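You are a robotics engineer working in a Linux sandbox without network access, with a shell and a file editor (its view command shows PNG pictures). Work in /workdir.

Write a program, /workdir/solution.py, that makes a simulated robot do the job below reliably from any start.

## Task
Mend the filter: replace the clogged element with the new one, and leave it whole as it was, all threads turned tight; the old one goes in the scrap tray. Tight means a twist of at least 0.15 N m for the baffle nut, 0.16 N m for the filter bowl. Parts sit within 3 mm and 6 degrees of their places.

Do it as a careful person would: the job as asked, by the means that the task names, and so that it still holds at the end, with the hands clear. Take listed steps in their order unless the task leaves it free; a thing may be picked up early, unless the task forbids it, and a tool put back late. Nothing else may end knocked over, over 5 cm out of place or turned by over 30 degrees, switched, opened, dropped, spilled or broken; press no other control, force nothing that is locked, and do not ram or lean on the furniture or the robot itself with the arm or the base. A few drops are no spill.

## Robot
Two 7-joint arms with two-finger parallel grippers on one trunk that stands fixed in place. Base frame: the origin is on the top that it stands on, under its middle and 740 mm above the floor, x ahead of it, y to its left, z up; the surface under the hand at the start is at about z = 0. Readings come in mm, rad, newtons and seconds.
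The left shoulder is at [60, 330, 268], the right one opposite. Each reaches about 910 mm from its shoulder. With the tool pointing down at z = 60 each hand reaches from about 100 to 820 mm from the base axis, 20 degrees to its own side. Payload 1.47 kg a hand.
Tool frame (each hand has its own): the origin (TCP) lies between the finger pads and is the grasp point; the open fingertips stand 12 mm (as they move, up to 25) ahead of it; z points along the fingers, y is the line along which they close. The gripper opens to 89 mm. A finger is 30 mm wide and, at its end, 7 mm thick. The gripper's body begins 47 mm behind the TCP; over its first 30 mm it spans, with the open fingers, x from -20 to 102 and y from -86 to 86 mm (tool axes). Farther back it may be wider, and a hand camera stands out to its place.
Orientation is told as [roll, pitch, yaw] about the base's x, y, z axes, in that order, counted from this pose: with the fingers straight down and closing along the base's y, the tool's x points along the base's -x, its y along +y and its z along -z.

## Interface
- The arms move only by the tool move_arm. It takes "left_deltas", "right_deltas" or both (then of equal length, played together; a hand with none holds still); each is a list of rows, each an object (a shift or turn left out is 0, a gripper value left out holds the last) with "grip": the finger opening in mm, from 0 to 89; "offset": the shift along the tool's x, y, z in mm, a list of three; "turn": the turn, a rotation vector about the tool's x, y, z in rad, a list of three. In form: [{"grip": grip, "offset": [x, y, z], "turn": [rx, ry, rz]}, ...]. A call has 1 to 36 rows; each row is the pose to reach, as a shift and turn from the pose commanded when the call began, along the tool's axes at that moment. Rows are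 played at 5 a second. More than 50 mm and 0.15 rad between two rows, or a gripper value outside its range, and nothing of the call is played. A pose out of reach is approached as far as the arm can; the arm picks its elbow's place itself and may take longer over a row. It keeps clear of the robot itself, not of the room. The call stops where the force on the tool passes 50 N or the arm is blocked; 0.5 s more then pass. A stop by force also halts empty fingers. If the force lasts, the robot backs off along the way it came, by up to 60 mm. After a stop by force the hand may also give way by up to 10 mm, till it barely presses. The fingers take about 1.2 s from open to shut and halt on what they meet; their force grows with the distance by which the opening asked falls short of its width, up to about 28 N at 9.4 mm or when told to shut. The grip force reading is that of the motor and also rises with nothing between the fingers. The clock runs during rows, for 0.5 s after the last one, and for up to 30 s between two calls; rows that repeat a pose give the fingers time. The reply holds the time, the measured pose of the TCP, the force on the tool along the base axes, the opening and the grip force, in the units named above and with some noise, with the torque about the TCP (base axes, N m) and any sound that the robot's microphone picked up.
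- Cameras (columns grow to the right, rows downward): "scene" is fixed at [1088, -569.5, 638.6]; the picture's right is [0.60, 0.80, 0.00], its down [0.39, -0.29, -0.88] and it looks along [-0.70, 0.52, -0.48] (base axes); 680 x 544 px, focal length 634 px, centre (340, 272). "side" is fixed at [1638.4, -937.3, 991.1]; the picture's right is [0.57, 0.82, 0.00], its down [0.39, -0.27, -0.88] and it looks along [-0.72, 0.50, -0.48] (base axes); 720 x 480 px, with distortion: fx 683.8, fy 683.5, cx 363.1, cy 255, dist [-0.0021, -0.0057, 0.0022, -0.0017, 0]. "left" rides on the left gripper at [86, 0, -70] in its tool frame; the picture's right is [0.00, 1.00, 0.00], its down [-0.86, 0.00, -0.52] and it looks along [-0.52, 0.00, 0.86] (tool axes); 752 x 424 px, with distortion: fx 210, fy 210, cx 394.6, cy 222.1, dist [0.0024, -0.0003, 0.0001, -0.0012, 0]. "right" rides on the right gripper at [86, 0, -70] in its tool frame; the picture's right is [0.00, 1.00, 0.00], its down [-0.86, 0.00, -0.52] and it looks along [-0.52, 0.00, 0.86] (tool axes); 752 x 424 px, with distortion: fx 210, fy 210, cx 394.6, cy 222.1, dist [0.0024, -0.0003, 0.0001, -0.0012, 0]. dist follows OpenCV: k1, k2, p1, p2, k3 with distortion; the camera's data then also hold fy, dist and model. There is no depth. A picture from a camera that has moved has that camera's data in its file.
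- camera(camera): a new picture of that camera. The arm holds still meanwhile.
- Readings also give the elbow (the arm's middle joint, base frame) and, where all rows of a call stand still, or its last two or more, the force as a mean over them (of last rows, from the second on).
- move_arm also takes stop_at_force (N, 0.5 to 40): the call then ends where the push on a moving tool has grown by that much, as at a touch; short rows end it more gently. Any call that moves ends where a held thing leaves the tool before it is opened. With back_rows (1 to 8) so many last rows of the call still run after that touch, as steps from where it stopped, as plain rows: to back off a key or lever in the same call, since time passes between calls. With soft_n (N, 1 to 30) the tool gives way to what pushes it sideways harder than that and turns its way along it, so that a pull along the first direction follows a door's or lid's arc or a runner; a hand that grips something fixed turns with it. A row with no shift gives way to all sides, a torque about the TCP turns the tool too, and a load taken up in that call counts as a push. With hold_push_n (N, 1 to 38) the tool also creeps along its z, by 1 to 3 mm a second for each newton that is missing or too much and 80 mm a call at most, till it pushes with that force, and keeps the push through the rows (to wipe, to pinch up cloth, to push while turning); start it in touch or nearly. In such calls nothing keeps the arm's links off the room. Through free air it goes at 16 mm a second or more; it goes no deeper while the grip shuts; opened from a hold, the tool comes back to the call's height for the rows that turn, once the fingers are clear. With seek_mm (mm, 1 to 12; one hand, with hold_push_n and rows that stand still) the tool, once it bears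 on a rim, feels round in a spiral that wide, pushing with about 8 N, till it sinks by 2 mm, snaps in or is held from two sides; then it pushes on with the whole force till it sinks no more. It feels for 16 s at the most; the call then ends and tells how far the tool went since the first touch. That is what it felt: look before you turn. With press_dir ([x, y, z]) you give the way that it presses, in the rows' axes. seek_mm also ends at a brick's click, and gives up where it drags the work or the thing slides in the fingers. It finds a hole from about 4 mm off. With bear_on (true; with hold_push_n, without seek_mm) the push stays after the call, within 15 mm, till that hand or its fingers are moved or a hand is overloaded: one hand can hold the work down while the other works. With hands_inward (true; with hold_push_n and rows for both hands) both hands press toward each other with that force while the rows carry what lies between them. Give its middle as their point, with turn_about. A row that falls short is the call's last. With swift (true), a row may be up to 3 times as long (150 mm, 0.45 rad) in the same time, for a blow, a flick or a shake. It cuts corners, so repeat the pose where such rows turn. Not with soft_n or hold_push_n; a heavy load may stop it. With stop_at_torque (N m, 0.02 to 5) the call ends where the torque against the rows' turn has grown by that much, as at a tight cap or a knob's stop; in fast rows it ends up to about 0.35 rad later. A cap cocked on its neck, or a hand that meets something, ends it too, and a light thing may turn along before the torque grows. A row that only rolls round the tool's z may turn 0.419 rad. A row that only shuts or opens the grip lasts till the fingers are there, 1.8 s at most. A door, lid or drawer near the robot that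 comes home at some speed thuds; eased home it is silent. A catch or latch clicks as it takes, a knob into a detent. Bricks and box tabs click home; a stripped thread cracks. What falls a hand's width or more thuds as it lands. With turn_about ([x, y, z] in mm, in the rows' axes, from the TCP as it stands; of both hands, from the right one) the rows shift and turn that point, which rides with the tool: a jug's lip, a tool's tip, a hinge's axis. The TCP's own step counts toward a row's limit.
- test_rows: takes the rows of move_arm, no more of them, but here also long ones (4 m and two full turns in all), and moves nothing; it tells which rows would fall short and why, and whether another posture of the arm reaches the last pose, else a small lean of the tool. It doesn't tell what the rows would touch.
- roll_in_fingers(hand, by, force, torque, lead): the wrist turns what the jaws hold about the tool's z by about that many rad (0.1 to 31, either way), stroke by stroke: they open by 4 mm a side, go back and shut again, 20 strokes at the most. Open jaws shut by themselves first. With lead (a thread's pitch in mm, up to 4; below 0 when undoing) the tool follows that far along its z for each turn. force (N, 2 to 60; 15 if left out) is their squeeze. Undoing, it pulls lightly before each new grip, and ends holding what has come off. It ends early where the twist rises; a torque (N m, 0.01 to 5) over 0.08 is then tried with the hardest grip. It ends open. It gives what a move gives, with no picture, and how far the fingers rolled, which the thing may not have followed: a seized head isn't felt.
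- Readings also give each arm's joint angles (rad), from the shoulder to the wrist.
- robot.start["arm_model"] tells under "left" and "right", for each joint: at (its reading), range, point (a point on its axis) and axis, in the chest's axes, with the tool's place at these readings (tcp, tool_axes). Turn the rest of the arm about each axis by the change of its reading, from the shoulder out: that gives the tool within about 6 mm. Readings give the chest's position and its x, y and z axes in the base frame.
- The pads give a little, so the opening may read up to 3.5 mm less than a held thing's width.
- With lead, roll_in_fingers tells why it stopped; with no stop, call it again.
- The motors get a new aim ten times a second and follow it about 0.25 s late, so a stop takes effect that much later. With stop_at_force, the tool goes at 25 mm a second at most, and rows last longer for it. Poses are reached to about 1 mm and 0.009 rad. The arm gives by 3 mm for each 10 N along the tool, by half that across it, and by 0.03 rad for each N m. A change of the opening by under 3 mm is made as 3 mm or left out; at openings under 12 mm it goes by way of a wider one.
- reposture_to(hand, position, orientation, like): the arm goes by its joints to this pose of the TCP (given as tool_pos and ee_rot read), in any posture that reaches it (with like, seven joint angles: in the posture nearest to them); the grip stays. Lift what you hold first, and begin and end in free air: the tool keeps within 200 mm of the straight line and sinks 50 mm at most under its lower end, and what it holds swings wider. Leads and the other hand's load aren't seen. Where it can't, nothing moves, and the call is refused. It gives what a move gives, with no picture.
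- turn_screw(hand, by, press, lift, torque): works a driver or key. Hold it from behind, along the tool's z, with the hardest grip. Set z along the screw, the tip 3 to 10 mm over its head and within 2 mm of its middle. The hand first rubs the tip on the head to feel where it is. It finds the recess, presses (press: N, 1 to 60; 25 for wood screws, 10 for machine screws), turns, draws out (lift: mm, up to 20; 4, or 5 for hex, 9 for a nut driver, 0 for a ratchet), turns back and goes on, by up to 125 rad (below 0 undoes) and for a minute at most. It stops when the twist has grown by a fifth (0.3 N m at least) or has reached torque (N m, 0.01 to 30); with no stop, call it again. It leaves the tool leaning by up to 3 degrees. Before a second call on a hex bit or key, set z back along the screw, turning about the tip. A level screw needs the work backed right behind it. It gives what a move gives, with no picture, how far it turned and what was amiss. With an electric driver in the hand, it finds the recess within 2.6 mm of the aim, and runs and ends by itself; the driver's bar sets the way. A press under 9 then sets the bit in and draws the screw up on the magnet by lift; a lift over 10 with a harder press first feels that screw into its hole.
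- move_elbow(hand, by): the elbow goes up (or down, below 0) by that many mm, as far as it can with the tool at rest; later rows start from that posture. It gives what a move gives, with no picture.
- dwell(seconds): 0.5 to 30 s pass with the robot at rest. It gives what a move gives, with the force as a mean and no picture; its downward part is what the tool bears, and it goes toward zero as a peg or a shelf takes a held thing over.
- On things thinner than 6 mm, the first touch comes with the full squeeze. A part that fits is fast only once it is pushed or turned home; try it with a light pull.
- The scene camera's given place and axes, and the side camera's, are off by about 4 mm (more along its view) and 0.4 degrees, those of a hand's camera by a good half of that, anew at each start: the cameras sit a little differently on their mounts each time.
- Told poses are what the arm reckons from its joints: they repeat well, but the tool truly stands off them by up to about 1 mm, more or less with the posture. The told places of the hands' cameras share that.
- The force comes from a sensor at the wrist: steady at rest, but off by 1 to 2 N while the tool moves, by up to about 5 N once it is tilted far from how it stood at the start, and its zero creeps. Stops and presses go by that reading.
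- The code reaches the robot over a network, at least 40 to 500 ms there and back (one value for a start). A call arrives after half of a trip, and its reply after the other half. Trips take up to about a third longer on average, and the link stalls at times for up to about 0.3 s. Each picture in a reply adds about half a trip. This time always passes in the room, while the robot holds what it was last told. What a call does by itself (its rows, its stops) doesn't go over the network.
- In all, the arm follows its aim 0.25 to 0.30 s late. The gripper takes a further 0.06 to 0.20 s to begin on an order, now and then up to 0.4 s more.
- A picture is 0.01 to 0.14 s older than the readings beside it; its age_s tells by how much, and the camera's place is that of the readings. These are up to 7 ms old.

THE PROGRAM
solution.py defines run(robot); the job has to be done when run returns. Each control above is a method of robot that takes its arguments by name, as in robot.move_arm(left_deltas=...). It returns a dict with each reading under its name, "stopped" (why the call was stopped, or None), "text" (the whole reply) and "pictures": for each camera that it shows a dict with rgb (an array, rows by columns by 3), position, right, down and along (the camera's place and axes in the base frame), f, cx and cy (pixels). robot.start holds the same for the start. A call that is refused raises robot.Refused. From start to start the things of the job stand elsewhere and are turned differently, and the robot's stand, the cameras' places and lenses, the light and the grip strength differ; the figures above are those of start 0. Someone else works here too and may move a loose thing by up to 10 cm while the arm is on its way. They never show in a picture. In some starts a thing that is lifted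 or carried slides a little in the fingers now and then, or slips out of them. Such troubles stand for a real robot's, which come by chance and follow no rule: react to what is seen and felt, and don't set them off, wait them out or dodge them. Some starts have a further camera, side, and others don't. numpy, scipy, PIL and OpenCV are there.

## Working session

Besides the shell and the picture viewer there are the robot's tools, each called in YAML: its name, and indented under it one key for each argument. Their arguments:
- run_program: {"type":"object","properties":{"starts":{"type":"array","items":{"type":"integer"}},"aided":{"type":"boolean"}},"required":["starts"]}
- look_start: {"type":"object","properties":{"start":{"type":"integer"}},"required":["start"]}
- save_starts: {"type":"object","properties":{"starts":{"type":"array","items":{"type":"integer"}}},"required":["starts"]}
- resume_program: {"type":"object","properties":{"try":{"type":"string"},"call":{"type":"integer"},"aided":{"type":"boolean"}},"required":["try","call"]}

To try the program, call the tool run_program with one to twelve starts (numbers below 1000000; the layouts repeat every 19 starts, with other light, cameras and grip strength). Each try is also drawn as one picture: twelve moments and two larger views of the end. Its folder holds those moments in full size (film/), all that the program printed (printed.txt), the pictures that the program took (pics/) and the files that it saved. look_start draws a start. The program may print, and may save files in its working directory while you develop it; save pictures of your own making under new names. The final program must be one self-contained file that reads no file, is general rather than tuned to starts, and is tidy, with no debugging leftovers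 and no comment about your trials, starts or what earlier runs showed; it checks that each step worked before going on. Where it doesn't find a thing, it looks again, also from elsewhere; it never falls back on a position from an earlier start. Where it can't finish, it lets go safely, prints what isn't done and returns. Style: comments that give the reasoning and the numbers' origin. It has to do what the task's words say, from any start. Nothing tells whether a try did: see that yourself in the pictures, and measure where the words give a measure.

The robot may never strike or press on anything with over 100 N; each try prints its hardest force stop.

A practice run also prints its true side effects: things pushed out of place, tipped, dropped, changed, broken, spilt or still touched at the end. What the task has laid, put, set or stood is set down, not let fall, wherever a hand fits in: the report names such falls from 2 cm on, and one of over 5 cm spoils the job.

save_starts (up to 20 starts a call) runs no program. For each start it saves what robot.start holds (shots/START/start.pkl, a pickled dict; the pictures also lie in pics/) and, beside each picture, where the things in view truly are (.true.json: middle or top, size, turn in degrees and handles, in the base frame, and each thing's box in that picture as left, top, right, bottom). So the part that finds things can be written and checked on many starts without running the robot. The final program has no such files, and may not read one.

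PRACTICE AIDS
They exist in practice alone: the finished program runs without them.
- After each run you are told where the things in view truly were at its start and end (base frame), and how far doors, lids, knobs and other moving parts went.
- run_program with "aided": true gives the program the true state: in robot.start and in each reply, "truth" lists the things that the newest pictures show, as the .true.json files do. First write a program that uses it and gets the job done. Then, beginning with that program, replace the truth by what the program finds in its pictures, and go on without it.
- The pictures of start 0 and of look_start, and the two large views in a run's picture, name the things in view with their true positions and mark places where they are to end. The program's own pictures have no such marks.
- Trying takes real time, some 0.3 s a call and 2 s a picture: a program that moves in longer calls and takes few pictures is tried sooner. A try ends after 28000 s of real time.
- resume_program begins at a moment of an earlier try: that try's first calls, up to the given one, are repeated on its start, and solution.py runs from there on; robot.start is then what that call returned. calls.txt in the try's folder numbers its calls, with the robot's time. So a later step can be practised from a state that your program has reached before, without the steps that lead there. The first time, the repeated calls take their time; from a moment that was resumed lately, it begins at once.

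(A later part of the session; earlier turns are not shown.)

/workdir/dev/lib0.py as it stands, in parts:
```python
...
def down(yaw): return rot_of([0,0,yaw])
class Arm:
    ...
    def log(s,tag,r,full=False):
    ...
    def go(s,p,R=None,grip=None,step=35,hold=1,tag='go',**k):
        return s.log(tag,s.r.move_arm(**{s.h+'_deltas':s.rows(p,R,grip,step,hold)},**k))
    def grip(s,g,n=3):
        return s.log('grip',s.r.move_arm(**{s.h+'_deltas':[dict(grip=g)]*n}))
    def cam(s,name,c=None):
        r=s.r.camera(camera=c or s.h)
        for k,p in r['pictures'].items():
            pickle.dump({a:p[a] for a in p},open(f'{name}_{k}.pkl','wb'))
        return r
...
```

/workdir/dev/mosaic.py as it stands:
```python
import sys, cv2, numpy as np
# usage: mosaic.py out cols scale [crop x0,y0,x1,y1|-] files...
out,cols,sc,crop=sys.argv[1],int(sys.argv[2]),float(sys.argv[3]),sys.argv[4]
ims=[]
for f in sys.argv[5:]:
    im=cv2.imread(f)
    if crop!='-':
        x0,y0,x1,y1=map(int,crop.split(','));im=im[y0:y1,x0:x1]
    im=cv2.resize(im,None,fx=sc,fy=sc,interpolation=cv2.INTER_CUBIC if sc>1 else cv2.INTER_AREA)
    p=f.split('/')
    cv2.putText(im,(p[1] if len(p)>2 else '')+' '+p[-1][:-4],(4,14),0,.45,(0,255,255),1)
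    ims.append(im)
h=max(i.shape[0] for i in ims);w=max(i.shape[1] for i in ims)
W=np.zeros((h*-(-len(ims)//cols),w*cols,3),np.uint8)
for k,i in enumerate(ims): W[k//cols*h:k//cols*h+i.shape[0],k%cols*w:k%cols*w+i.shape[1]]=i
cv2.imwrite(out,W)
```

View /workdir/dev/a.png

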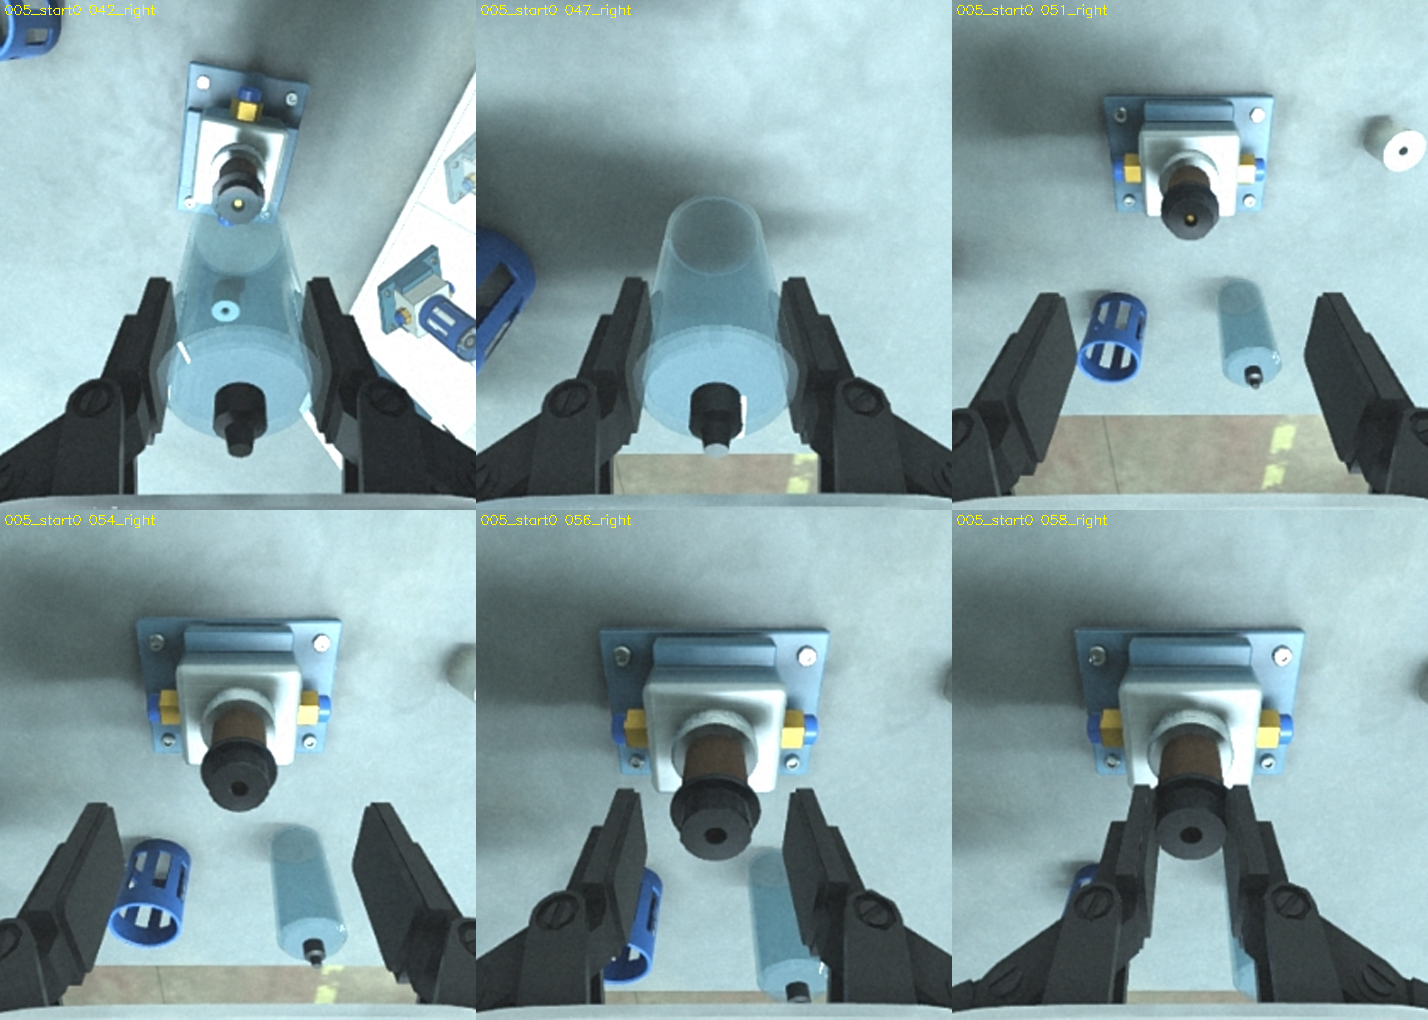

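```bash
cd /workdir; cat dev/lib0.py > solution.py; cat >> solution.py <<'E'
def run(robot):
    a=Arm(robot,'right')
    c=np.array([500,-57.])
    a.watch=['baffle nut']
    Y=down(-1.57)
    for k in range(5):
        r=a.log('roll',robot.roll_in_fingers(hand='right',by=-25,force=30,lead=-1.0))
        if r['stopped']: break
    a.cam('a8')
    p=a.p
    a.go(p+[0,0,10],step=5); 
    a.go([*c,180],step=20); a.cam('a9')
    a.go([380,-100,180],Y)
    a.go([380,-100,40],Y)
    a.go([380,-100,15],Y,step=3,stop_at_force=4); a.cam('a10')
    a.grip(50)
    a.go([380,-100,70],Y);a.cam('a10b')
    a.go([380,-100,180],Y)
    a.watch=['clogged element']
    a.go([*c,180],Y); a.cam('a11')
    a.go([*c,140],Y); a.cam('a12')
    a.go([*c,100],Y,grip=50); a.cam('a13')
    a.grip(0); a.cam('a14')
    a.go([*c,170],Y,step=10); a.cam('a15')
    a.go([199,-135,170],Y); a.cam('a16')
    a.go([199,-135,55],Y)
    a.go([199,-135,30],Y,step=3,stop_at_force=4)
    a.grip(45); a.go([199,-135,170],Y)
    a.watch=[]
    a.go([*c,170],Y); a.go([*c,130],Y); a.cam('a17')
    a.go([*c,170],Y); a.go([680,-180,170],Y)
    for g in (89,70,54,46,26,10):
        a.go([680,-180,35],Y,grip=g,hold=4)
        a.go([680,-180,5],Y,step=3,stop_at_force=3)
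E
```

```text
(no output)
```

resume_program:
  try: "005_start0"
  call: 45
  aided: true

```text
start 0: the program ran to its end; ended at 440 s after 48 calls; force stops 0; side effects: none; picture: runs/006_start0/film.png
truly, at the start (base frame, mm): new element middle [647.0, -44.0, 17.0], turned 54.0 degrees; baffle nut middle [500.0, -57.0, 103.0], turned 0.0 degrees; filter bowl middle [500.0, -57.0, 101.0], turned 0.0 degrees; bowl guard middle [500.0, -57.0, 82.0], turned 0.0 degrees; clogged element middle [500.0, -57.0, 79.0], turned 0.0 degrees; filter scrap top [199.0, -135.0, 4.0], turned 12.0 degrees; leaflet middle [623.0, 190.0, 133.0], turned -4.0 degrees; scrap tray middle [199.0, -135.0, 15.0], turned 12.0 degrees
truly, at the end (base frame, mm): new element middle [647.0, -44.0, 17.0], turned 54.0 degrees; baffle nut middle [379.0, -100.0, 7.0], turned -2.0 degrees; filter bowl middle [549.0, -201.0, 51.0], turned 117.0 degrees; bowl guard middle [430.0, -220.0, 32.0], turned 0.0 degrees; clogged element middle [199.0, -134.0, 21.0], turned 0.0 degrees; filter scrap top [199.0, -135.0, 4.0], turned 12.0 degrees; leaflet middle [623.0, 190.0, 133.0], turned -4.0 degrees; scrap tray middle [199.0, -135.0, 15.0], turned 12.0 degrees
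2, -1.568] F=[0.1, 0.6, -0.1] T=[-0.09, 0.0, 0.0] w=44.8 g=0.0 stop=
go           t=412.3 p=[499.5, -56.1, 130.4] r=[-0.002, 0.0, -1.568] F=[0.3, 0.6, 0.2] T=[-0.09, 0.03, 0.01] w=44.8 g=0.1 stop=
go           t=413.9 p=[500.0, -57.5, 170.5] r=[0.004, 0.0, -1.567] F=[0.1, 0.6, 0.1] T=[-0.09, 0.0, -0.01] w=44.8 g=0.0 stop=
go           t=416.2 p=[679.5, -180.3, 169.9] r=[0.003, 0.0, -1.571] F=[0.2, 0.6, -0.2] T=[-0.08, 0.03, 0.0] w=44.8 g=0.1 stop=
go           t=418.6 p=[679.7, -180.3, 34.9] r=[0.002, 0.0, -1.571] F=[0.5, 0.6, 0.1] T=[-0.07, 0.06, 0.0] w=88.4 g=0.0 stop=
go           t=421.3 p=[680.2, -180.0, 13.0] r=[0.0, 0.0, -1.571] F=[0.0, 0.5, 1.1] T=[-0.07, -0.02, 0.0] w=88.4 g=0.1 stop=stopped in row 10 (right hand): the force on the tool changed by as much as was asked; the
go           t=423.0 p=[679.9, -179.9, 34.7] r=[0.0, 0.0, -1.571] F=[0.1, 0.7, 0.3] T=[-0.1, 0.02, 0.0] w=70.4 g=0.0 stop=
go           t=425.3 p=[680.1, -179.9, 19.0] r=[0.0, 0.0, -1.573] F=[0.0, 0.5, 0.7] T=[-0.06, 0.0, -0.01] w=70.4 g=0.0 stop=stopped in row 8 (right hand): the force on the tool changed by as much as was asked; the 
go           t=427.0 p=[679.6, -180.3, 35.2] r=[-0.002, 0.0, -1.562] F=[0.1, 0.6, -0.1] T=[-0.1, 0.01, 0.0] w=54.4 g=0.0 stop=
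go           t=429.1 p=[680.9, -179.9, 22.8] r=[0.0, 0.0, -1.571] F=[-0.2, 0.4, 0.7] T=[-0.08, -0.01, 0.0] w=54.4 g=0.0 stop=stopped in row 7 (right hand): the force on the tool changed by as much as was asked; the 
go           t=430.9 p=[679.1, -180.0, 34.8] r=[0.0, 0.0, -1.571] F=[0.2, 0.6, 0.1] T=[-0.09, 0.01, 0.0] w=46.4 g=0.0 stop=
go           t=432.7 p=[679.6, -179.8, 23.7] r=[0.0, 0.0, -1.572] F=[0.4, 0.4, 0.5] T=[-0.06, -0.01, -0.01] w=46.4 g=0.4 stop=stopped in row 6 (right hand): the force on the tool changed by as much as was asked; the 
go           t=434.4 p=[679.5, -180.5, 35.1] r=[0.0, 0.0, -1.572] F=[0.2, 0.6, 0.1] T=[-0.08, 0.01, 0.0] w=25.6 g=0.1 stop=
go           t=436.3 p=[680.3, -179.7, 25.5] r=[-0.002, 0.0, -1.564] F=[-0.2, 0.3, 0.8] T=[-0.04, 0.01, 0.0] w=25.6 g=0.0 stop=stopped in row 6 (right hand): the force on the tool changed by as much as was asked; the 
go           t=438.0 p=[679.5, -180.3, 35.0] r=[-0.002, 0.0, -1.572] F=[0.0, 0.5, 0.0] T=[-0.07, 0.0, -0.01] w=8.8 g=0.2 stop=
go           t=439.9 p=[679.7, -180.1, 25.4] r=[-0.002, 0.0, -1.572] F=[0.0, 0.3, 0.7] T=[-0.07, 0.03, 0.0] w=8.8 g=0.1 stop=stopped in row 6 (right hand): the force on the tool changed by as much as was asked; the
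```

```bash
cd /workdir; head -22 runs/006_start0/printed.txt;  python3 dev/mosaic.py dev/a.png 4 1.9 295,120,495,340 $(ls runs/006_start0/pics/*right.png | tail -11)
```

```text
roll         t=247.8 p=[499.9, -56.2, 127.5] r=[-0.009, 0.0, 0.703] F=[-0.2, 0.3, 0.1] T=[-0.03, -0.04, 0.0] w=38.0 g=0.1 stop=
       ['fingers rolled: -14.835', 'strokes: 6']
         * baffle nut [500.0, -57.0, 105.0] 130.0 0
roll         t=310.4 p=[500.7, -56.2, 130.3] r=[0.007, -0.002, 0.714] F=[0.2, 0.2, 0.0] T=[-0.03, 0.03, 0.0] w=38.0 g=0.0 stop=
       ['fingers rolled: -12.566', 'strokes: 5']
         * baffle nut [500.0, -57.0, 107.0] 130.0 0
roll         t=370.2 p=[499.4, -56.5, 136.6] r=[-0.009, 0.004, 0.712] F=[0.4, 0.5, -0.4] T=[-0.07, 0.06, -0.01] w=24.8 g=27.6 stop=it has come off its thread and is still held
       ['fingers rolled: -12.566', 'strokes: 5', 'stopped: it has come off its thread and is still held']
         * baffle nut [500.0, -57.0, 114.0] 129.0 1
go           t=371.8 p=[499.8, -56.7, 147.4] r=[-0.009, 0.004, 0.712] F=[0.3, 0.4, -0.3] T=[-0.05, 0.03, 0.0] w=24.8 g=28.0 stop=
         * baffle nut [500.0, -57.0, 125.0] 129.0 1
go           t=373.1 p=[499.8, -56.9, 180.0] r=[-0.009, 0.006, 0.712] F=[0.1, 0.5, -0.2] T=[-0.06, 0.02, -0.01] w=24.8 g=28.1 stop=
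         * baffle nut [500.0, -57.0, 157.0] 129.0 1
go           t=377.8 p=[380.2, -101.1, 179.3] r=[0.002, -0.002, -1.565] F=[0.5, 0.5, -0.1] T=[-0.07, 0.06, -0.01] w=24.8 g=27.9 stop=
         * baffle nut [380.0, -102.0, 156.0] -2.0 1
go           t=379.5 p=[379.4, -99.0, 40.9] r=[-0.001, 0.003, -1.574] F=[0.2, 0.4, -0.3] T=[-0.06, 0.02, 0.0] w=24.8 g=27.8 stop=
         * baffle nut [379.0, -100.0, 18.0] -2.0 1
go           t=381.3 p=[379.9, -99.5, 29.8] r=[0.0, 0.003, -1.574] F=[0.2, 0.5, 0.0] T=[-0.07, 0.03, -0.01] w=24.8 g=27.8 stop=stopped in row 6 (right hand): the force on the tool changed by as much as was asked; the 
         * baffle nut [379.0, -100.0, 7.0] -2.0 1
grip         t=383.5 p=[379.9, -99.5, 29.8] r=[-0.001, 0.002, -1.574] F=[0.6, 0.4, -0.1] T=[-0.05, 0.08, 0.0] w=50.0 g=0.0 stop=
         * baffle nut [379.0, -100.0, 7.0] -2.0 0
go           t=385.1 p=[380.2, -100.0, 70.5] r=[0.005, -0.002, -1.566] F=[0.7, 0.0, 0.6] T=[-0.01, 0.08, 0.0] w=50.0 g=0.0 stop=
```

View /workdir/dev/a.png

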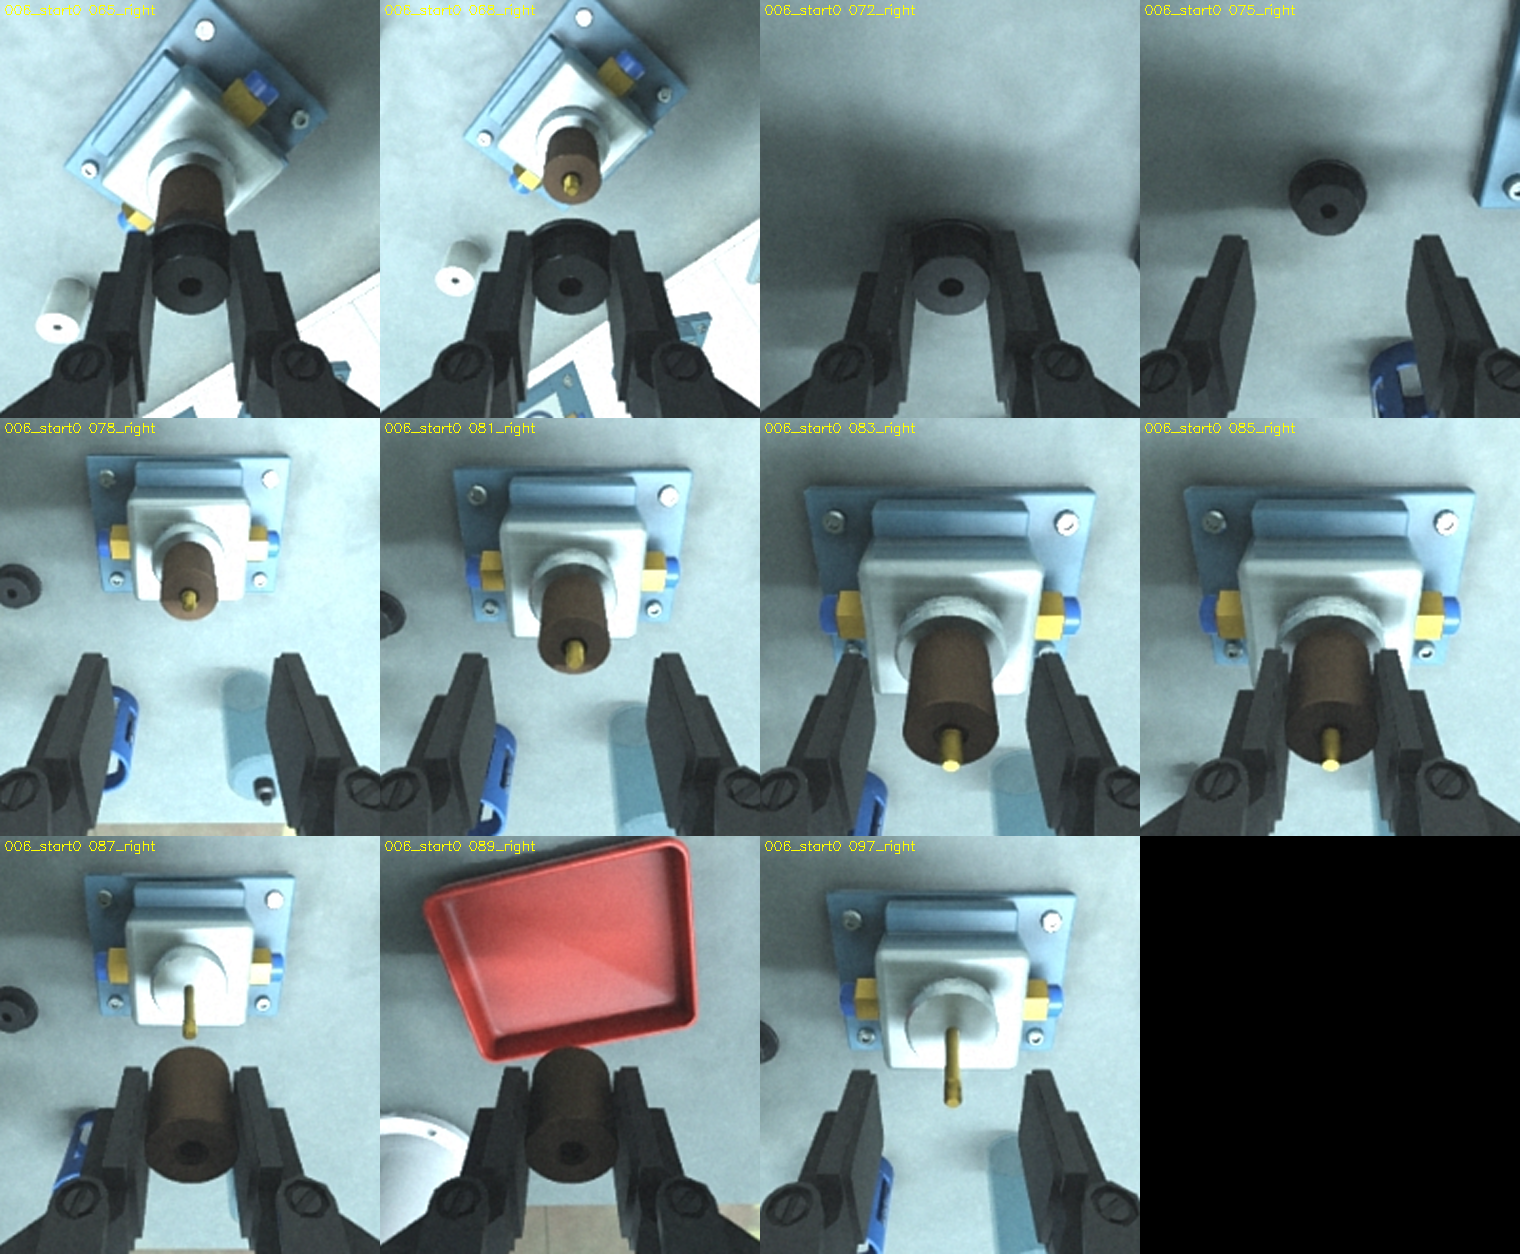

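```bash
cd /workdir; tail -1 runs/006_start0/calls.txt; cat dev/lib0.py > solution.py; cat >> solution.py <<'E'
def run(robot):
    a=Arm(robot,'right')
    c=np.array([500,-57.])
    Y=down(-1.57)
    a.go([680,-180,100],Y,grip=50)
    a.go([647,-44,100],Y); a.cam('b0')
    a.go([647,-44,60],Y); a.cam('b1')
    a.go([647,-44,38],Y); a.cam('b2')
    a.grip(0); a.cam('b3')
    a.watch=['new element']
    a.go([647,-44,160],Y); a.go([*c,160],Y); a.cam('b4')
    a.go([*(c+[1.5,1]),148],Y); a.cam('b5')
    a.go([*(c+[1.5,1]),98],Y,step=3,stop_at_force=3); a.cam('b6')
    if a.p[2]>110:
        a.log('seek',robot.move_arm(right_deltas=[{}]*5,hold_push_n=8,seek_mm=4))
        a.go([*a.p[:2],96],Y,step=3,stop_at_force=4)
    a.grip(45); a.cam('b7')
    a.go([*c,160],Y); a.cam('b8')
    a.watch=['baffle nut']
    a.go([379,-100,160],Y); a.go([379,-100,29],Y); a.grip(0); a.cam('b9')
    a.go([379,-100,160],Y); a.go([*c,160],Y); a.go([*(c+[1,-1]),138],Y)
    a.go([*(c+[1,-1]),122],Y,step=2,stop_at_force=3); a.cam('b10')
    a.log('seek',robot.move_arm(right_deltas=[{}]*5,hold_push_n=8,seek_mm=4))
    for k in range(5):
        r=a.log('roll',robot.roll_in_fingers(hand='right',by=31,force=30,lead=1.0,torque=0.22))
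        if r['stopped']: break
    a.cam('b11')
E
```

```text
93 439.9 s move_arm
```

resume_program:
  try: "006_start0"
  call: 93
  aided: true

```text
start 0: the program ran to its end; ended at 642 s after 36 calls; force stops 0; side effects: none; picture: runs/007_start0/film.png
truly, at the start (base frame, mm): new element middle [647.0, -44.0, 17.0], turned 54.0 degrees; baffle nut middle [500.0, -57.0, 103.0], turned 0.0 degrees; filter bowl middle [500.0, -57.0, 101.0], turned 0.0 degrees; bowl guard middle [500.0, -57.0, 82.0], turned 0.0 degrees; clogged element middle [500.0, -57.0, 79.0], turned 0.0 degrees; filter scrap top [199.0, -135.0, 4.0], turned 12.0 degrees; leaflet middle [623.0, 190.0, 133.0], turned -4.0 degrees; scrap tray middle [199.0, -135.0, 15.0], turned 12.0 degrees
truly, at the end (base frame, mm): new element middle [501.0, -57.0, 79.0], turned 54.0 degrees; baffle nut middle [500.0, -57.0, 103.0], turned -17.0 degrees; filter bowl middle [549.0, -201.0, 51.0], turned 117.0 degrees; bowl guard middle [430.0, -220.0, 32.0], turned 0.0 degrees; clogged element middle [199.0, -134.0, 21.0], turned 1.0 degrees; filter scrap top [199.0, -135.0, 4.0], turned 12.0 degrees; leaflet middle [623.0, 190.0, 133.0], turned -4.0 degrees; scrap tray middle [199.0, -135.0, 15.0], turned 12.0 degrees
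o           t=467.8 p=[378.6, -99.3, 160.1] r=[-0.005, -0.002, -1.569] F=[0.2, 0.5, 0.1] T=[-0.07, 0.03, 0.0] w=44.8 g=0.0 stop=
         * baffle nut [379.0, -100.0, 7.0] -2.0 0
go           t=469.5 p=[379.9, -99.7, 28.9] r=[-0.003, -0.002, -1.569] F=[0.1, 0.4, 0.4] T=[-0.03, 0.01, 0.0] w=44.8 g=0.0 stop=
         * baffle nut [379.0, -100.0, 7.0] -2.0 0
grip         t=471.5 p=[379.9, -99.8, 29.0] r=[-0.002, -0.002, -1.569] F=[0.1, 0.4, 0.5] T=[-0.05, 0.01, 0.0] w=24.8 g=28.1 stop=
         * baffle nut [379.0, -100.0, 7.0] -2.0 0
go           t=473.6 p=[378.5, -100.2, 160.6] r=[0.005, 0.002, -1.569] F=[0.2, 0.2, -0.1] T=[-0.03, 0.02, -0.01] w=24.8 g=28.0 stop=
         * baffle nut [378.0, -101.0, 139.0] -2.0 1
go           t=475.3 p=[500.1, -57.7, 158.7] r=[0.0, 0.002, -1.576] F=[0.1, 0.3, -0.3] T=[-0.04, 0.02, 0.0] w=24.8 g=27.7 stop=
         * baffle nut [500.0, -58.0, 137.0] -3.0 0
go           t=476.5 p=[500.8, -58.3, 138.6] r=[0.002, 0.002, -1.567] F=[0.1, 0.0, 0.5] T=[0.0, 0.01, -0.02] w=24.8 g=28.1 stop=
         * baffle nut [501.0, -59.0, 117.0] -2.0 0
go           t=478.2 p=[500.3, -57.4, 134.1] r=[0.0, 0.002, -1.569] F=[-0.5, 1.2, 0.4] T=[-0.04, 0.02, -0.01] w=24.8 g=27.8 stop=stopped in row 5 (right hand): the force on the tool changed by as much as was asked; the 
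         * baffle nut [500.0, -58.0, 112.0] -2.0 0
seek         t=485.5 p=[500.3, -56.7, 130.6] r=[-0.002, 0.018, -1.566] F=[-0.1, 0.7, 0.9] T=[-0.03, -0.01, -0.02] w=24.8 g=27.6 stop=stopped in row 5 (right hand): it sank and bears again, or is held from two sides; the com
       ['the right tool went since the first touch: [-0.6, -0.1, -2.9]']
         * baffle nut [500.0, -57.0, 109.0] -3.0 0
roll         t=553.2 p=[499.7, -56.8, 127.6] r=[0.012, -0.012, 0.878] F=[0.5, 0.4, -0.4] T=[-0.06, 0.07, 0.0] w=38.0 g=0.0 stop=
       ['fingers rolled: 19.548', 'strokes: 7']
         * baffle nut [500.0, -57.0, 106.0] -45.0 0
roll         t=616.4 p=[499.8, -56.6, 125.1] r=[-0.007, -0.012, 0.88] F=[0.5, 0.2, 0.0] T=[-0.01, 0.07, 0.0] w=37.6 g=0.0 stop=
       ['fingers rolled: 15.708', 'strokes: 6']
         * baffle nut [500.0, -57.0, 103.0] 132.0 0
roll         t=641.8 p=[499.9, -56.5, 124.6] r=[-0.012, 0.009, 2.555] F=[0.6, 0.0, 0.0] T=[0.0, 0.08, -0.01] w=36.7 g=0.2 stop=the twist at the wrist rose to the torque asked for
       ['fingers rolled: 2.304', 'strokes: 3', 'stopped: the twist at the wrist rose to the torque asked for']
         * baffle nut [500.0, -57.0, 103.0] -17.0 0
```

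```bash
cd /workdir; sed -n 5,22p runs/007_start0/printed.txt; tail -1 runs/007_start0/calls.txt; cat dev/lib0.py > solution.py; cat >> solution.py <<'E'
def run(robot):
    a=Arm(robot,'right')
    c=np.array([500,-57.])
    Y=down(-1.57)
    a.go([*c,200],step=20)
    a.go([*c,200],down(0.5),grip=80)
    a.go([549,-201,200],Y)
    a.watch=['filter bowl']
    a.go([549,-201,130],Y); a.cam('c0')
    a.go([549,-201,76],Y); a.grip(0); a.cam('c1')
    a.go([549,-201,200],Y);a.go([*c,200],Y); a.cam('c2')
    a.go([*(c+[1,1.5]),145],Y)
    a.go([*(c+[1,1.5]),120],Y,step=2,stop_at_force=3); a.cam('c3')
    a.log('seek',robot.move_arm(right_deltas=[{}]*5,hold_push_n=8,seek_mm=4))
    for k in range(5):
        r=a.log('roll',robot.roll_in_fingers(hand='right',by=31,force=30,lead=2.0,torque=0.25))
        if r['stopped']: break
    a.cam('c4')
    a.go([*c,240],step=20)
    a.go([*c,240],down(0.5),grip=80)
    a.go([430,-220,240],Y)
    a.watch=['bowl guard']
    a.go([430,-220,68],Y); a.grip(0)
    a.go([430,-220,240],Y);a.go([*c,240],Y)
    a.go([*c,210],Y)
    a.go([*c,110],Y,step=4,stop_at_force=3); a.cam('c5')
    a.go([*c,110],Y,step=1,stop_at_force=8); 
    a.go([*c,110],Y,step=1,stop_at_force=20); 
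    a.go([*c,130],Y,step=1,stop_at_force=3); 
    a.grip(80)
    a.go([*c,240],Y)
E
```

```text
grip         t=448.3 p=[646.9, -44.2, 38.1] r=[0.002, 0.0, -1.571] F=[-0.1, 0.5, 0.3] T=[-0.06, -0.02, 0.0] w=25.6 g=27.6 stop=
go           t=450.4 p=[646.9, -43.6, 159.7] r=[0.002, -0.002, -1.571] F=[0.2, 0.5, -0.1] T=[-0.07, 0.03, -0.01] w=25.6 g=27.5 stop=
         * new element [647.0, -43.0, 139.0] 54.0 0
go           t=452.3 p=[500.6, -57.7, 160.4] r=[0.002, 0.0, -1.571] F=[0.3, 0.5, 0.2] T=[-0.07, 0.04, 0.0] w=25.6 g=28.0 stop=
         * new element [500.0, -57.0, 139.0] 54.0 0
go           t=453.8 p=[501.5, -56.2, 147.5] r=[-0.002, -0.001, -1.561] F=[0.1, 0.4, 0.3] T=[-0.05, 0.02, -0.01] w=25.6 g=27.5 stop=
         * new element [501.0, -56.0, 126.0] 55.0 0
go           t=455.5 p=[501.5, -55.8, 142.9] r=[-0.002, -0.003, -1.561] F=[-0.5, 0.6, 0.5] T=[-0.11, 0.03, 0.0] w=25.6 g=28.1 stop=stopped in row 4 (right hand): the force on the tool changed by as much as was asked; the 
         * new element [501.0, -55.0, 122.0] 55.0 0
seek         t=461.0 p=[500.4, -57.3, 100.1] r=[0.002, -0.001, -1.569] F=[0.0, 0.5, 0.8] T=[-0.09, 0.03, 0.0] w=25.6 g=27.3 stop=stopped in row 5 (right hand): it sank and bears again, or is held from two sides; the com
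       ['the right tool went since the first touch: [-1.2, -1.3, -42.8]']
         * new element [500.0, -57.0, 79.0] 54.0 0
go           t=462.4 p=[500.5, -57.2, 100.1] r=[0.003, 0.0, -1.569] F=[-0.1, 0.5, 0.1] T=[-0.08, 0.01, 0.0] w=25.6 g=28.1 stop=stopped in row 3 (right hand): the force on the tool changed by as much as was asked; the 
         * new element [501.0, -57.0, 79.0] 54.0 0
grip         t=464.1 p=[500.6, -57.1, 100.1] r=[0.003, 0.0, -1.569] F=[0.0, 0.5, -0.1] T=[-0.06, -0.01, 0.0] w=44.8 g=0.0 stop=
         * new element [501.0, -57.0, 79.0] 54.0 0
go           t=465.8 p=[500.1, -57.5, 160.2] r=[0.003, 0.0, -1.569] F=[0.5, 0.4, 0.3] T=[-0.05, 0.06, 0.0] w=44.8 g=0.0 stop=
         * new element [501.0, -57.0, 79.0] 54.0 0
129 642.0 s camera
```

resume_program:
  try: "007_start0"
  call: 129
  aided: true

```text
start 0: the program crashed; ended at 660 s after 13 calls; force stops 0; side effects: none; picture: runs/008_start0/film.png
truly, at the start (base frame, mm): new element middle [647.0, -44.0, 17.0], turned 54.0 degrees; baffle nut middle [500.0, -57.0, 103.0], turned 0.0 degrees; filter bowl middle [500.0, -57.0, 101.0], turned 0.0 degrees; bowl guard middle [500.0, -57.0, 82.0], turned 0.0 degrees; clogged element middle [500.0, -57.0, 79.0], turned 0.0 degrees; filter scrap top [199.0, -135.0, 4.0], turned 12.0 degrees; leaflet middle [623.0, 190.0, 133.0], turned -4.0 degrees; scrap tray middle [199.0, -135.0, 15.0], turned 12.0 degrees
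truly, at the end (base frame, mm): new element middle [501.0, -57.0, 79.0], turned 54.0 degrees; baffle nut middle [500.0, -57.0, 103.0], turned -17.0 degrees; filter bowl middle [549.0, -201.0, 51.0], turned 117.0 degrees; bowl guard middle [430.0, -220.0, 32.0], turned 0.0 degrees; clogged element middle [199.0, -134.0, 21.0], turned 1.0 degrees; filter scrap top [199.0, -135.0, 4.0], turned 12.0 degrees; leaflet middle [623.0, 190.0, 133.0], turned -4.0 degrees; scrap tray middle [199.0, -135.0, 15.0], turned 12.0 degrees
); short by 9.0 mm and 0.122 rad)']
         * filter bowl [549.0, -201.0, 51.0] 117.0 0
go           t=654.0 p=[518.1, -115.2, 197.2] r=[-0.005, 0.005, -0.314] F=[0.5, 0.2, 0.1] T=[-0.02, 0.07, 0.0] w=79.9 g=0.1 stop=
       ['right hand out of reach, approached as far as the arm can: row 1 (row 1: joint 7 at its end (1 is at the shoulder); short by 17.0 mm and 0.14 rad)']
         * filter bowl [549.0, -201.0, 51.0] 117.0 0
grip         t=656.4 p=[518.1, -115.2, 197.5] r=[-0.003, 0.005, -0.314] F=[0.4, 0.2, 0.0] T=[-0.02, 0.05, 0.0] w=0.0 g=22.6 stop=
         * filter bowl [549.0, -201.0, 51.0] 117.0 0
go           t=657.6 p=[518.1, -115.2, 197.4] r=[-0.003, 0.005, -0.314] F=[0.5, 0.2, 0.2] T=[-0.02, 0.07, 0.0] w=0.0 g=22.5 stop=
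       ['right hand out of reach, approached as far as the arm can: row 1 (row 1: joint 7 at its end (1 is at the shoulder); short by 10.0 mm and 0.14 rad)']
         * filter bowl [549.0, -201.0, 51.0] 117.0 0
go           t=658.6 p=[517.7, -115.8, 197.4] r=[-0.005, 0.003, -0.314] F=[0.6, 0.1, 0.1] T=[-0.01, 0.07, -0.01] w=0.0 g=22.7 stop=
       ['right hand out of reach, approached as far as the arm can: row 1 (row 1: joint 7 at its end (1 is at the shoulder); short by 7.0 mm and 0.14 rad)']
         * filter bowl [549.0, -201.0, 51.0] 117.0 0
go           t=659.8 p=[517.7, -115.7, 197.4] r=[-0.003, 0.003, -0.314] F=[0.4, 0.2, 0.2] T=[-0.03, 0.05, -0.01] w=0.0 g=23.0 stop=
       ['right hand out of reach, approached as far as the arm can: row 1 (row 1: joint 7 at its end (1 is at the shoulder); short by 9.0 mm and 0.14 rad)']
         * filter bowl [549.0, -201.0, 51.0] 117.0 0
Traceback (most recent call last):
  File "solution.py", line 53, in run
    a.go([*(c+[1,1.5]),120],Y,step=2,stop_at_force=3); a.cam('c3')
    ~~~~^^^^^^^^^^^^^^^^^^^^^^^^^^^^^^^^^^^^^^^^^^^^^
  File "solution.py", line 32, in go
    return s.log(tag,s.r.move_arm(**{s.h+'_deltas':s.rows(p,R,grip,step,hold)},**k))
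                     ~~~~~~~~~~~~^^^^^^^^^^^^^^^^^^^^^^^^^^^^^^^^^^^^^^^^^^^^^^^^^^
Refused: the rows must be a list of 1 to 36 entries
```

```bash
cd /workdir; cat runs/008_start0/printed.txt | cut -c1-200 | sed -n 14,40p
```

```text
       ['right hand out of reach, approached as far as the arm can: row 1 (row 1: joint 7 at its end (1 is at the shoulder); short by 10.0 mm and 0.14 rad)']
         * filter bowl [549.0, -201.0, 51.0] 117.0 0
go           t=658.6 p=[517.7, -115.8, 197.4] r=[-0.005, 0.003, -0.314] F=[0.6, 0.1, 0.1] T=[-0.01, 0.07, -0.01] w=0.0 g=22.7 stop=
       ['right hand out of reach, approached as far as the arm can: row 1 (row 1: joint 7 at its end (1 is at the shoulder); short by 7.0 mm and 0.14 rad)']
         * filter bowl [549.0, -201.0, 51.0] 117.0 0
go           t=659.8 p=[517.7, -115.7, 197.4] r=[-0.003, 0.003, -0.314] F=[0.4, 0.2, 0.2] T=[-0.03, 0.05, -0.01] w=0.0 g=23.0 stop=
       ['right hand out of reach, approached as far as the arm can: row 1 (row 1: joint 7 at its end (1 is at the shoulder); short by 9.0 mm and 0.14 rad)']
         * filter bowl [549.0, -201.0, 51.0] 117.0 0
Traceback (most recent call last):
  File "solution.py", line 53, in run
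    a.go([*(c+[1,1.5]),120],Y,step=2,stop_at_force=3); a.cam('c3')
    ~~~~^^^^^^^^^^^^^^^^^^^^^^^^^^^^^^^^^^^^^^^^^^^^^
  File "solution.py", line 32, in go
    return s.log(tag,s.r.move_arm(**{s.h+'_deltas':s.rows(p,R,grip,step,hold)},**k))
                     ~~~~~~~~~~~~^^^^^^^^^^^^^^^^^^^^^^^^^^^^^^^^^^^^^^^^^^^^^^^^^^
Refused: the rows must be a list of 1 to 36 entries
```

```bash
cd /workdir; sed -i 's/down(0.5),grip=80/down(-2.5),grip=80/' solution.py
```

```text
(no output)
```

resume_program:
  try: "007_start0"
  call: 129
  aided: true

```text
start 0: the program ran to its end; ended at 811 s after 33 calls; force stops 0; side effects: none; picture: runs/009_start0/film.png
truly, at the start (base frame, mm): new element middle [647.0, -44.0, 17.0], turned 54.0 degrees; baffle nut middle [500.0, -57.0, 103.0], turned 0.0 degrees; filter bowl middle [500.0, -57.0, 101.0], turned 0.0 degrees; bowl guard middle [500.0, -57.0, 82.0], turned 0.0 degrees; clogged element middle [500.0, -57.0, 79.0], turned 0.0 degrees; filter scrap top [199.0, -135.0, 4.0], turned 12.0 degrees; leaflet middle [623.0, 190.0, 133.0], turned -4.0 degrees; scrap tray middle [199.0, -135.0, 15.0], turned 12.0 degrees
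truly, at the end (base frame, mm): new element middle [501.0, -57.0, 79.0], turned 54.0 degrees; baffle nut middle [500.0, -57.0, 103.0], turned -17.0 degrees; filter bowl middle [500.0, -57.0, 101.0], turned -101.0 degrees; bowl guard middle [500.0, -57.0, 83.0], turned 3.0 degrees; clogged element middle [199.0, -134.0, 21.0], turned 1.0 degrees; filter scrap top [199.0, -135.0, 4.0], turned 12.0 degrees; leaflet middle [623.0, 190.0, 133.0], turned -4.0 degrees; scrap tray middle [199.0, -135.0, 15.0], turned 12.0 degrees
  t=784.1 p=[500.0, -56.9, 239.9] r=[-0.004, -0.004, -2.498] F=[0.9, 0.0, 0.1] T=[0.0, 0.13, 0.0] w=79.6 g=0.0 stop=
         * filter bowl [500.0, -57.0, 101.0] -101.0 0
go           t=786.4 p=[430.0, -220.2, 240.0] r=[0.003, -0.002, -1.569] F=[0.8, 0.4, 0.6] T=[-0.06, 0.13, 0.0] w=79.6 g=0.0 stop=
         * filter bowl [500.0, -57.0, 101.0] -101.0 0
go           t=788.4 p=[430.1, -220.4, 67.9] r=[0.002, -0.002, -1.569] F=[0.8, 0.1, 0.3] T=[-0.01, 0.12, 0.01] w=79.6 g=0.1 stop=
         * bowl guard [430.0, -220.0, 32.0] 0.0 0
grip         t=790.3 p=[430.1, -220.2, 68.1] r=[0.003, -0.002, -1.569] F=[0.6, 0.1, 0.5] T=[0.0, 0.09, 0.01] w=54.4 g=27.3 stop=
         * bowl guard [430.0, -220.0, 32.0] 0.0 0
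go           t=792.2 p=[430.3, -220.2, 239.7] r=[-0.002, -0.002, -1.569] F=[0.8, 0.1, 0.0] T=[-0.02, 0.11, 0.01] w=54.0 g=26.7 stop=
         * bowl guard [430.0, -220.0, 211.0] 0.0 0
go           t=794.5 p=[500.5, -56.4, 240.2] r=[0.0, 0.003, -1.571] F=[0.6, 0.0, -0.1] T=[0.0, 0.07, -0.01] w=54.0 g=26.7 stop=
         * bowl guard [500.0, -56.0, 211.0] 0.0 0
go           t=795.7 p=[500.1, -57.3, 210.5] r=[0.0, 0.003, -1.573] F=[0.7, 0.2, 0.0] T=[-0.03, 0.1, 0.01] w=54.0 g=26.5 stop=
         * bowl guard [500.0, -57.0, 181.0] 0.0 0
go           t=801.8 p=[500.6, -57.8, 112.5] r=[0.0, 0.003, -1.573] F=[0.5, 0.2, 1.1] T=[-0.07, 0.11, 0.0] w=54.0 g=27.2 stop=stopped in row 27 (right hand): the force on the tool changed by as much as was asked; the
         * bowl guard [500.0, -57.0, 83.0] 0.0 0
go           t=803.6 p=[500.5, -57.0, 112.6] r=[0.001, 0.002, -1.573] F=[0.4, -0.8, 4.0] T=[-0.13, 0.11, 0.0] w=54.0 g=26.5 stop=
         * bowl guard [500.0, -57.0, 83.0] 0.0 0
go           t=805.2 p=[500.4, -56.9, 112.6] r=[0.003, 0.0, -1.563] F=[-0.5, -1.6, 8.8] T=[-0.11, 0.2, 0.01] w=54.0 g=26.7 stop=
         * bowl guard [500.0, -57.0, 83.0] 0.0 0
go           t=807.9 p=[499.3, -56.9, 114.8] r=[0.001, 0.002, -1.563] F=[1.4, 0.2, 0.2] T=[-0.08, 0.06, 0.01] w=54.0 g=26.7 stop=stopped in row 10 (right hand): the force on the tool changed by as much as was asked; the
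         * bowl guard [499.0, -56.0, 86.0] 0.0 0
grip         t=809.6 p=[499.1, -56.8, 114.4] r=[-0.003, -0.005, -1.573] F=[0.6, 0.3, 0.2] T=[-0.05, 0.08, 0.0] w=79.9 g=0.1 stop=
         * bowl guard [500.0, -57.0, 83.0] 3.0 0
go           t=811.4 p=[499.3, -57.0, 240.3] r=[0.003, 0.002, -1.564] F=[0.7, 0.1, 0.2] T=[-0.02, 0.1, 0.0] w=79.9 g=0.0 stop=
         * bowl guard [500.0, -57.0, 83.0] 3.0 0
```

```bash
cd /workdir; cat runs/009_start0/printed.txt | cut -c1-200 | sed -n 15,36p
```

```text
         * filter bowl [501.0, -56.0, 120.0] 117.0 0
go           t=662.0 p=[500.3, -55.8, 136.6] r=[0.004, -0.002, -1.569] F=[0.6, 0.2, -0.4] T=[-0.04, 0.09, 0.0] w=46.1 g=27.0 stop=stopped in row 7 (right hand): the force on the tool changed by as muc
         * filter bowl [500.0, -56.0, 112.0] 116.0 0
seek         t=679.8 p=[497.3, -63.1, 132.4] r=[0.033, 0.005, -1.592] F=[9.8, -1.4, 6.4] T=[-0.18, -0.61, -0.05] w=45.5 g=27.4 stop=
       ['the right tool went since the first touch: [-2.7, -6.1, 0.4]']
         * filter bowl [498.0, -62.0, 108.0] 115.0 7
roll         t=739.5 p=[499.9, -55.8, 130.7] r=[-0.005, 0.002, 0.859] F=[0.8, 0.0, 0.6] T=[0.02, 0.11, 0.0] w=68.0 g=0.0 stop=
       ['fingers rolled: 16.406', 'strokes: 6']
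         * filter bowl [500.0, -57.0, 103.0] -104.0 0
roll         t=778.1 p=[500.6, -56.8, 129.2] r=[0.01, 0.012, 1.967] F=[0.7, 0.2, 0.2] T=[-0.04, 0.1, 0.0] w=68.8 g=0.1 stop=the twist at the wrist rose to the torque asked for
       ['fingers rolled: 5.393', 'strokes: 4', 'stopped: the twist at the wrist rose to the torque asked for']
         * filter bowl [500.0, -57.0, 101.0] -101.0 0
go           t=780.5 p=[499.7, -56.6, 240.5] r=[0.008, 0.012, 1.967] F=[0.6, 0.2, 0.1] T=[-0.02, 0.09, 0.0] w=68.8 g=0.2 stop=
         * filter bowl [500.0, -57.0, 101.0] -101.0 0
go           t=784.1 p=[500.0, -56.9, 239.9] r=[-0.004, -0.004, -2.498] F=[0.9, 0.0, 0.1] T=[0.0, 0.13, 0.0] w=79.6 g=0.0 stop=
         * filter bowl [500.0, -57.0, 101.0] -101.0 0
go           t=786.4 p=[430.0, -220.2, 240.0] r=[0.003, -0.002, -1.569] F=[0.8, 0.4, 0.6] T=[-0.06, 0.13, 0.0] w=79.6 g=0.0 stop=
         * filter bowl [500.0, -57.0, 101.0] -101.0 0
go           t=788.4 p=[430.1, -220.4, 67.9] r=[0.002, -0.002, -1.569] F=[0.8, 0.1, 0.3] T=[-0.01, 0.12, 0.01] w=79.6 g=0.1 stop=
         * bowl guard [430.0, -220.0, 32.0] 0.0 0
grip         t=790.3 p=[430.1, -220.2, 68.1] r=[0.003, -0.002, -1.569] F=[0.6, 0.1, 0.5] T=[0.0, 0.09, 0.01] w=54.4 g=27.3 stop=
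         * bowl guard [430.0, -220.0, 32.0] 0.0 0
```

```bash
cd /workdir; tail -16 runs/009_start0/calls.txt | tr '\n' ';'; cat dev/lib0.py > solution.py; cat >> solution.py <<'E'
def run(robot):
    a=Arm(robot,'right')
    c=np.array([500,-57.])
    Y=down(-1.57)
    a.watch=['bowl guard']
    for f in (10,14,18,22,26):
        r=a.log('push%d'%f,robot.move_arm(right_deltas=[{}]*12,hold_push_n=f))
        if 'click' in r['text']: break
    a.cam('d0')
    a.go(a.p+[0,0,6],step=.5,stop_at_force=4)
    a.go(a.p+[0,0,15],step=.5,stop_at_force=30)
    a.go([*c,240],Y)
    a.go([430,-220,240],Y)
    a.go([430,-220,80],Y)
    a.go([430,-220,50],Y,step=3,stop_at_force=4)
    a.grip(80); a.go([430,-220,200],Y); a.go([*c,200],Y); a.go([*c,125],Y)
    a.watch=['filter bowl']
    a.grip(0)
    # twist by rows, reading the torque
    for k in range(10):
        a.log('twist',robot.move_arm(right_deltas=[dict(turn=[0,0,0.03])]*4))
    for k in range(14):
        a.log('untwist',robot.move_arm(right_deltas=[dict(turn=[0,0,-0.03])]*4))
    for t in (0.25,0.35,0.5,0.8):
        r=a.log('roll%s'%t,robot.roll_in_fingers(hand='right',by=6,force=30,lead=2.0,torque=t))
E
```

```text
147 778.3 s camera;148 780.5 s move_arm;149 784.1 s move_arm;150 786.4 s move_arm;151 788.4 s move_arm;152 790.3 s move_arm;153 792.2 s move_arm;154 794.5 s move_arm;155 795.7 s move_arm;156 801.8 s move_arm;157 802.0 s camera;158 803.6 s move_arm;159 805.2 s move_arm;160 807.9 s move_arm;161 809.6 s move_arm;162 811.4 s move_arm;
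```

resume_program:
  try: "009_start0"
  call: 157
  aided: true

```text
start 0: the program ran to its end; ended at 939 s after 45 calls; force stops 0; side effects: none; picture: runs/010_start0/film.png
truly, at the start (base frame, mm): new element middle [647.0, -44.0, 17.0], turned 54.0 degrees; baffle nut middle [500.0, -57.0, 103.0], turned 0.0 degrees; filter bowl middle [500.0, -57.0, 101.0], turned 0.0 degrees; bowl guard middle [500.0, -57.0, 82.0], turned 0.0 degrees; clogged element middle [500.0, -57.0, 79.0], turned 0.0 degrees; filter scrap top [199.0, -135.0, 4.0], turned 12.0 degrees; leaflet middle [623.0, 190.0, 133.0], turned -4.0 degrees; scrap tray middle [199.0, -135.0, 15.0], turned 12.0 degrees
truly, at the end (base frame, mm): new element middle [501.0, -57.0, 79.0], turned 54.0 degrees; baffle nut middle [500.0, -57.0, 103.0], turned -17.0 degrees; filter bowl middle [500.0, -57.0, 101.0], turned -99.0 degrees; bowl guard middle [430.0, -219.0, 32.0], turned 0.0 degrees; clogged element middle [199.0, -134.0, 21.0], turned 1.0 degrees; filter scrap top [199.0, -135.0, 4.0], turned 12.0 degrees; leaflet middle [623.0, 190.0, 133.0], turned -4.0 degrees; scrap tray middle [199.0, -135.0, 15.0], turned 12.0 degrees
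 -57.0, 101.0] -92.0 0
untwist      t=874.7 p=[500.2, -56.1, 125.5] r=[-0.001, 0.007, -1.613] F=[-1.3, 2.9, 0.9] T=[-0.03, 0.03, -0.2] w=46.1 g=25.6 stop=
         * filter bowl [500.0, -57.0, 101.0] -90.0 0
untwist      t=876.2 p=[500.2, -56.2, 125.5] r=[0.0, 0.007, -1.581] F=[-1.6, 3.1, 0.8] T=[-0.03, 0.01, -0.18] w=46.1 g=25.8 stop=
         * filter bowl [500.0, -57.0, 101.0] -88.0 0
untwist      t=877.7 p=[500.2, -56.2, 125.5] r=[0.0, 0.007, -1.548] F=[-1.7, 3.5, 0.7] T=[-0.05, 0.0, -0.17] w=46.1 g=24.9 stop=
         * filter bowl [500.0, -57.0, 101.0] -86.0 0
untwist      t=879.3 p=[500.2, -56.1, 125.5] r=[0.0, 0.005, -1.513] F=[-1.8, 3.4, 0.8] T=[-0.07, -0.01, -0.12] w=46.1 g=25.5 stop=
         * filter bowl [500.0, -57.0, 101.0] -84.0 0
untwist      t=880.8 p=[500.2, -56.1, 125.5] r=[0.0, 0.006, -1.487] F=[-1.9, 3.5, 0.6] T=[-0.07, -0.03, -0.13] w=46.1 g=24.9 stop=
         * filter bowl [500.0, -57.0, 101.0] -83.0 0
untwist      t=882.3 p=[500.2, -56.2, 125.5] r=[0.0, 0.005, -1.457] F=[-1.5, 3.2, 0.7] T=[-0.07, 0.01, -0.1] w=46.1 g=25.3 stop=
         * filter bowl [500.0, -57.0, 101.0] -81.0 0
roll0.25     t=895.1 p=[500.1, -56.1, 125.4] r=[0.002, 0.005, -1.681] F=[0.1, 0.4, 0.0] T=[-0.06, 0.01, 0.0] w=69.1 g=0.0 stop=the twist at the wrist rose to the torque asked for
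       ['fingers rolled: 0.175', 'strokes: 2', 'stopped: the twist at the wrist rose to the torque asked for']
         * filter bowl [500.0, -57.0, 101.0] -95.0 0
roll0.35     t=908.7 p=[500.4, -55.4, 125.1] r=[0.002, 0.007, -1.815] F=[0.2, 0.4, 0.3] T=[-0.06, 0.03, 0.01] w=68.4 g=0.2 stop=the twist at the wrist rose to the torque asked for
       ['fingers rolled: 0.017', 'strokes: 2', 'stopped: the twist at the wrist rose to the torque asked for']
         * filter bowl [500.0, -57.0, 101.0] -102.0 0
roll0.5      t=922.7 p=[500.1, -55.7, 125.1] r=[0.002, 0.009, -1.939] F=[0.3, 0.3, 0.3] T=[-0.04, 0.04, 0.01] w=68.8 g=0.1 stop=the twist at the wrist rose to the torque asked for
       ['fingers rolled: 0.017', 'strokes: 2', 'stopped: the twist at the wrist rose to the torque asked for']
         * filter bowl [500.0, -57.0, 101.0] -102.0 0
roll0.8      t=938.8 p=[500.5, -56.9, 125.4] r=[-0.004, 0.008, -2.743] F=[0.1, 0.4, 0.2] T=[-0.06, 0.01, 0.0] w=69.7 g=0.0 stop=the twist at the wrist rose to the torque asked for
       ['fingers rolled: 0.524', 'strokes: 2', 'stopped: the twist at the wrist rose to the torque asked for']
         * filter bowl [500.0, -57.0, 101.0] -99.0 0
```

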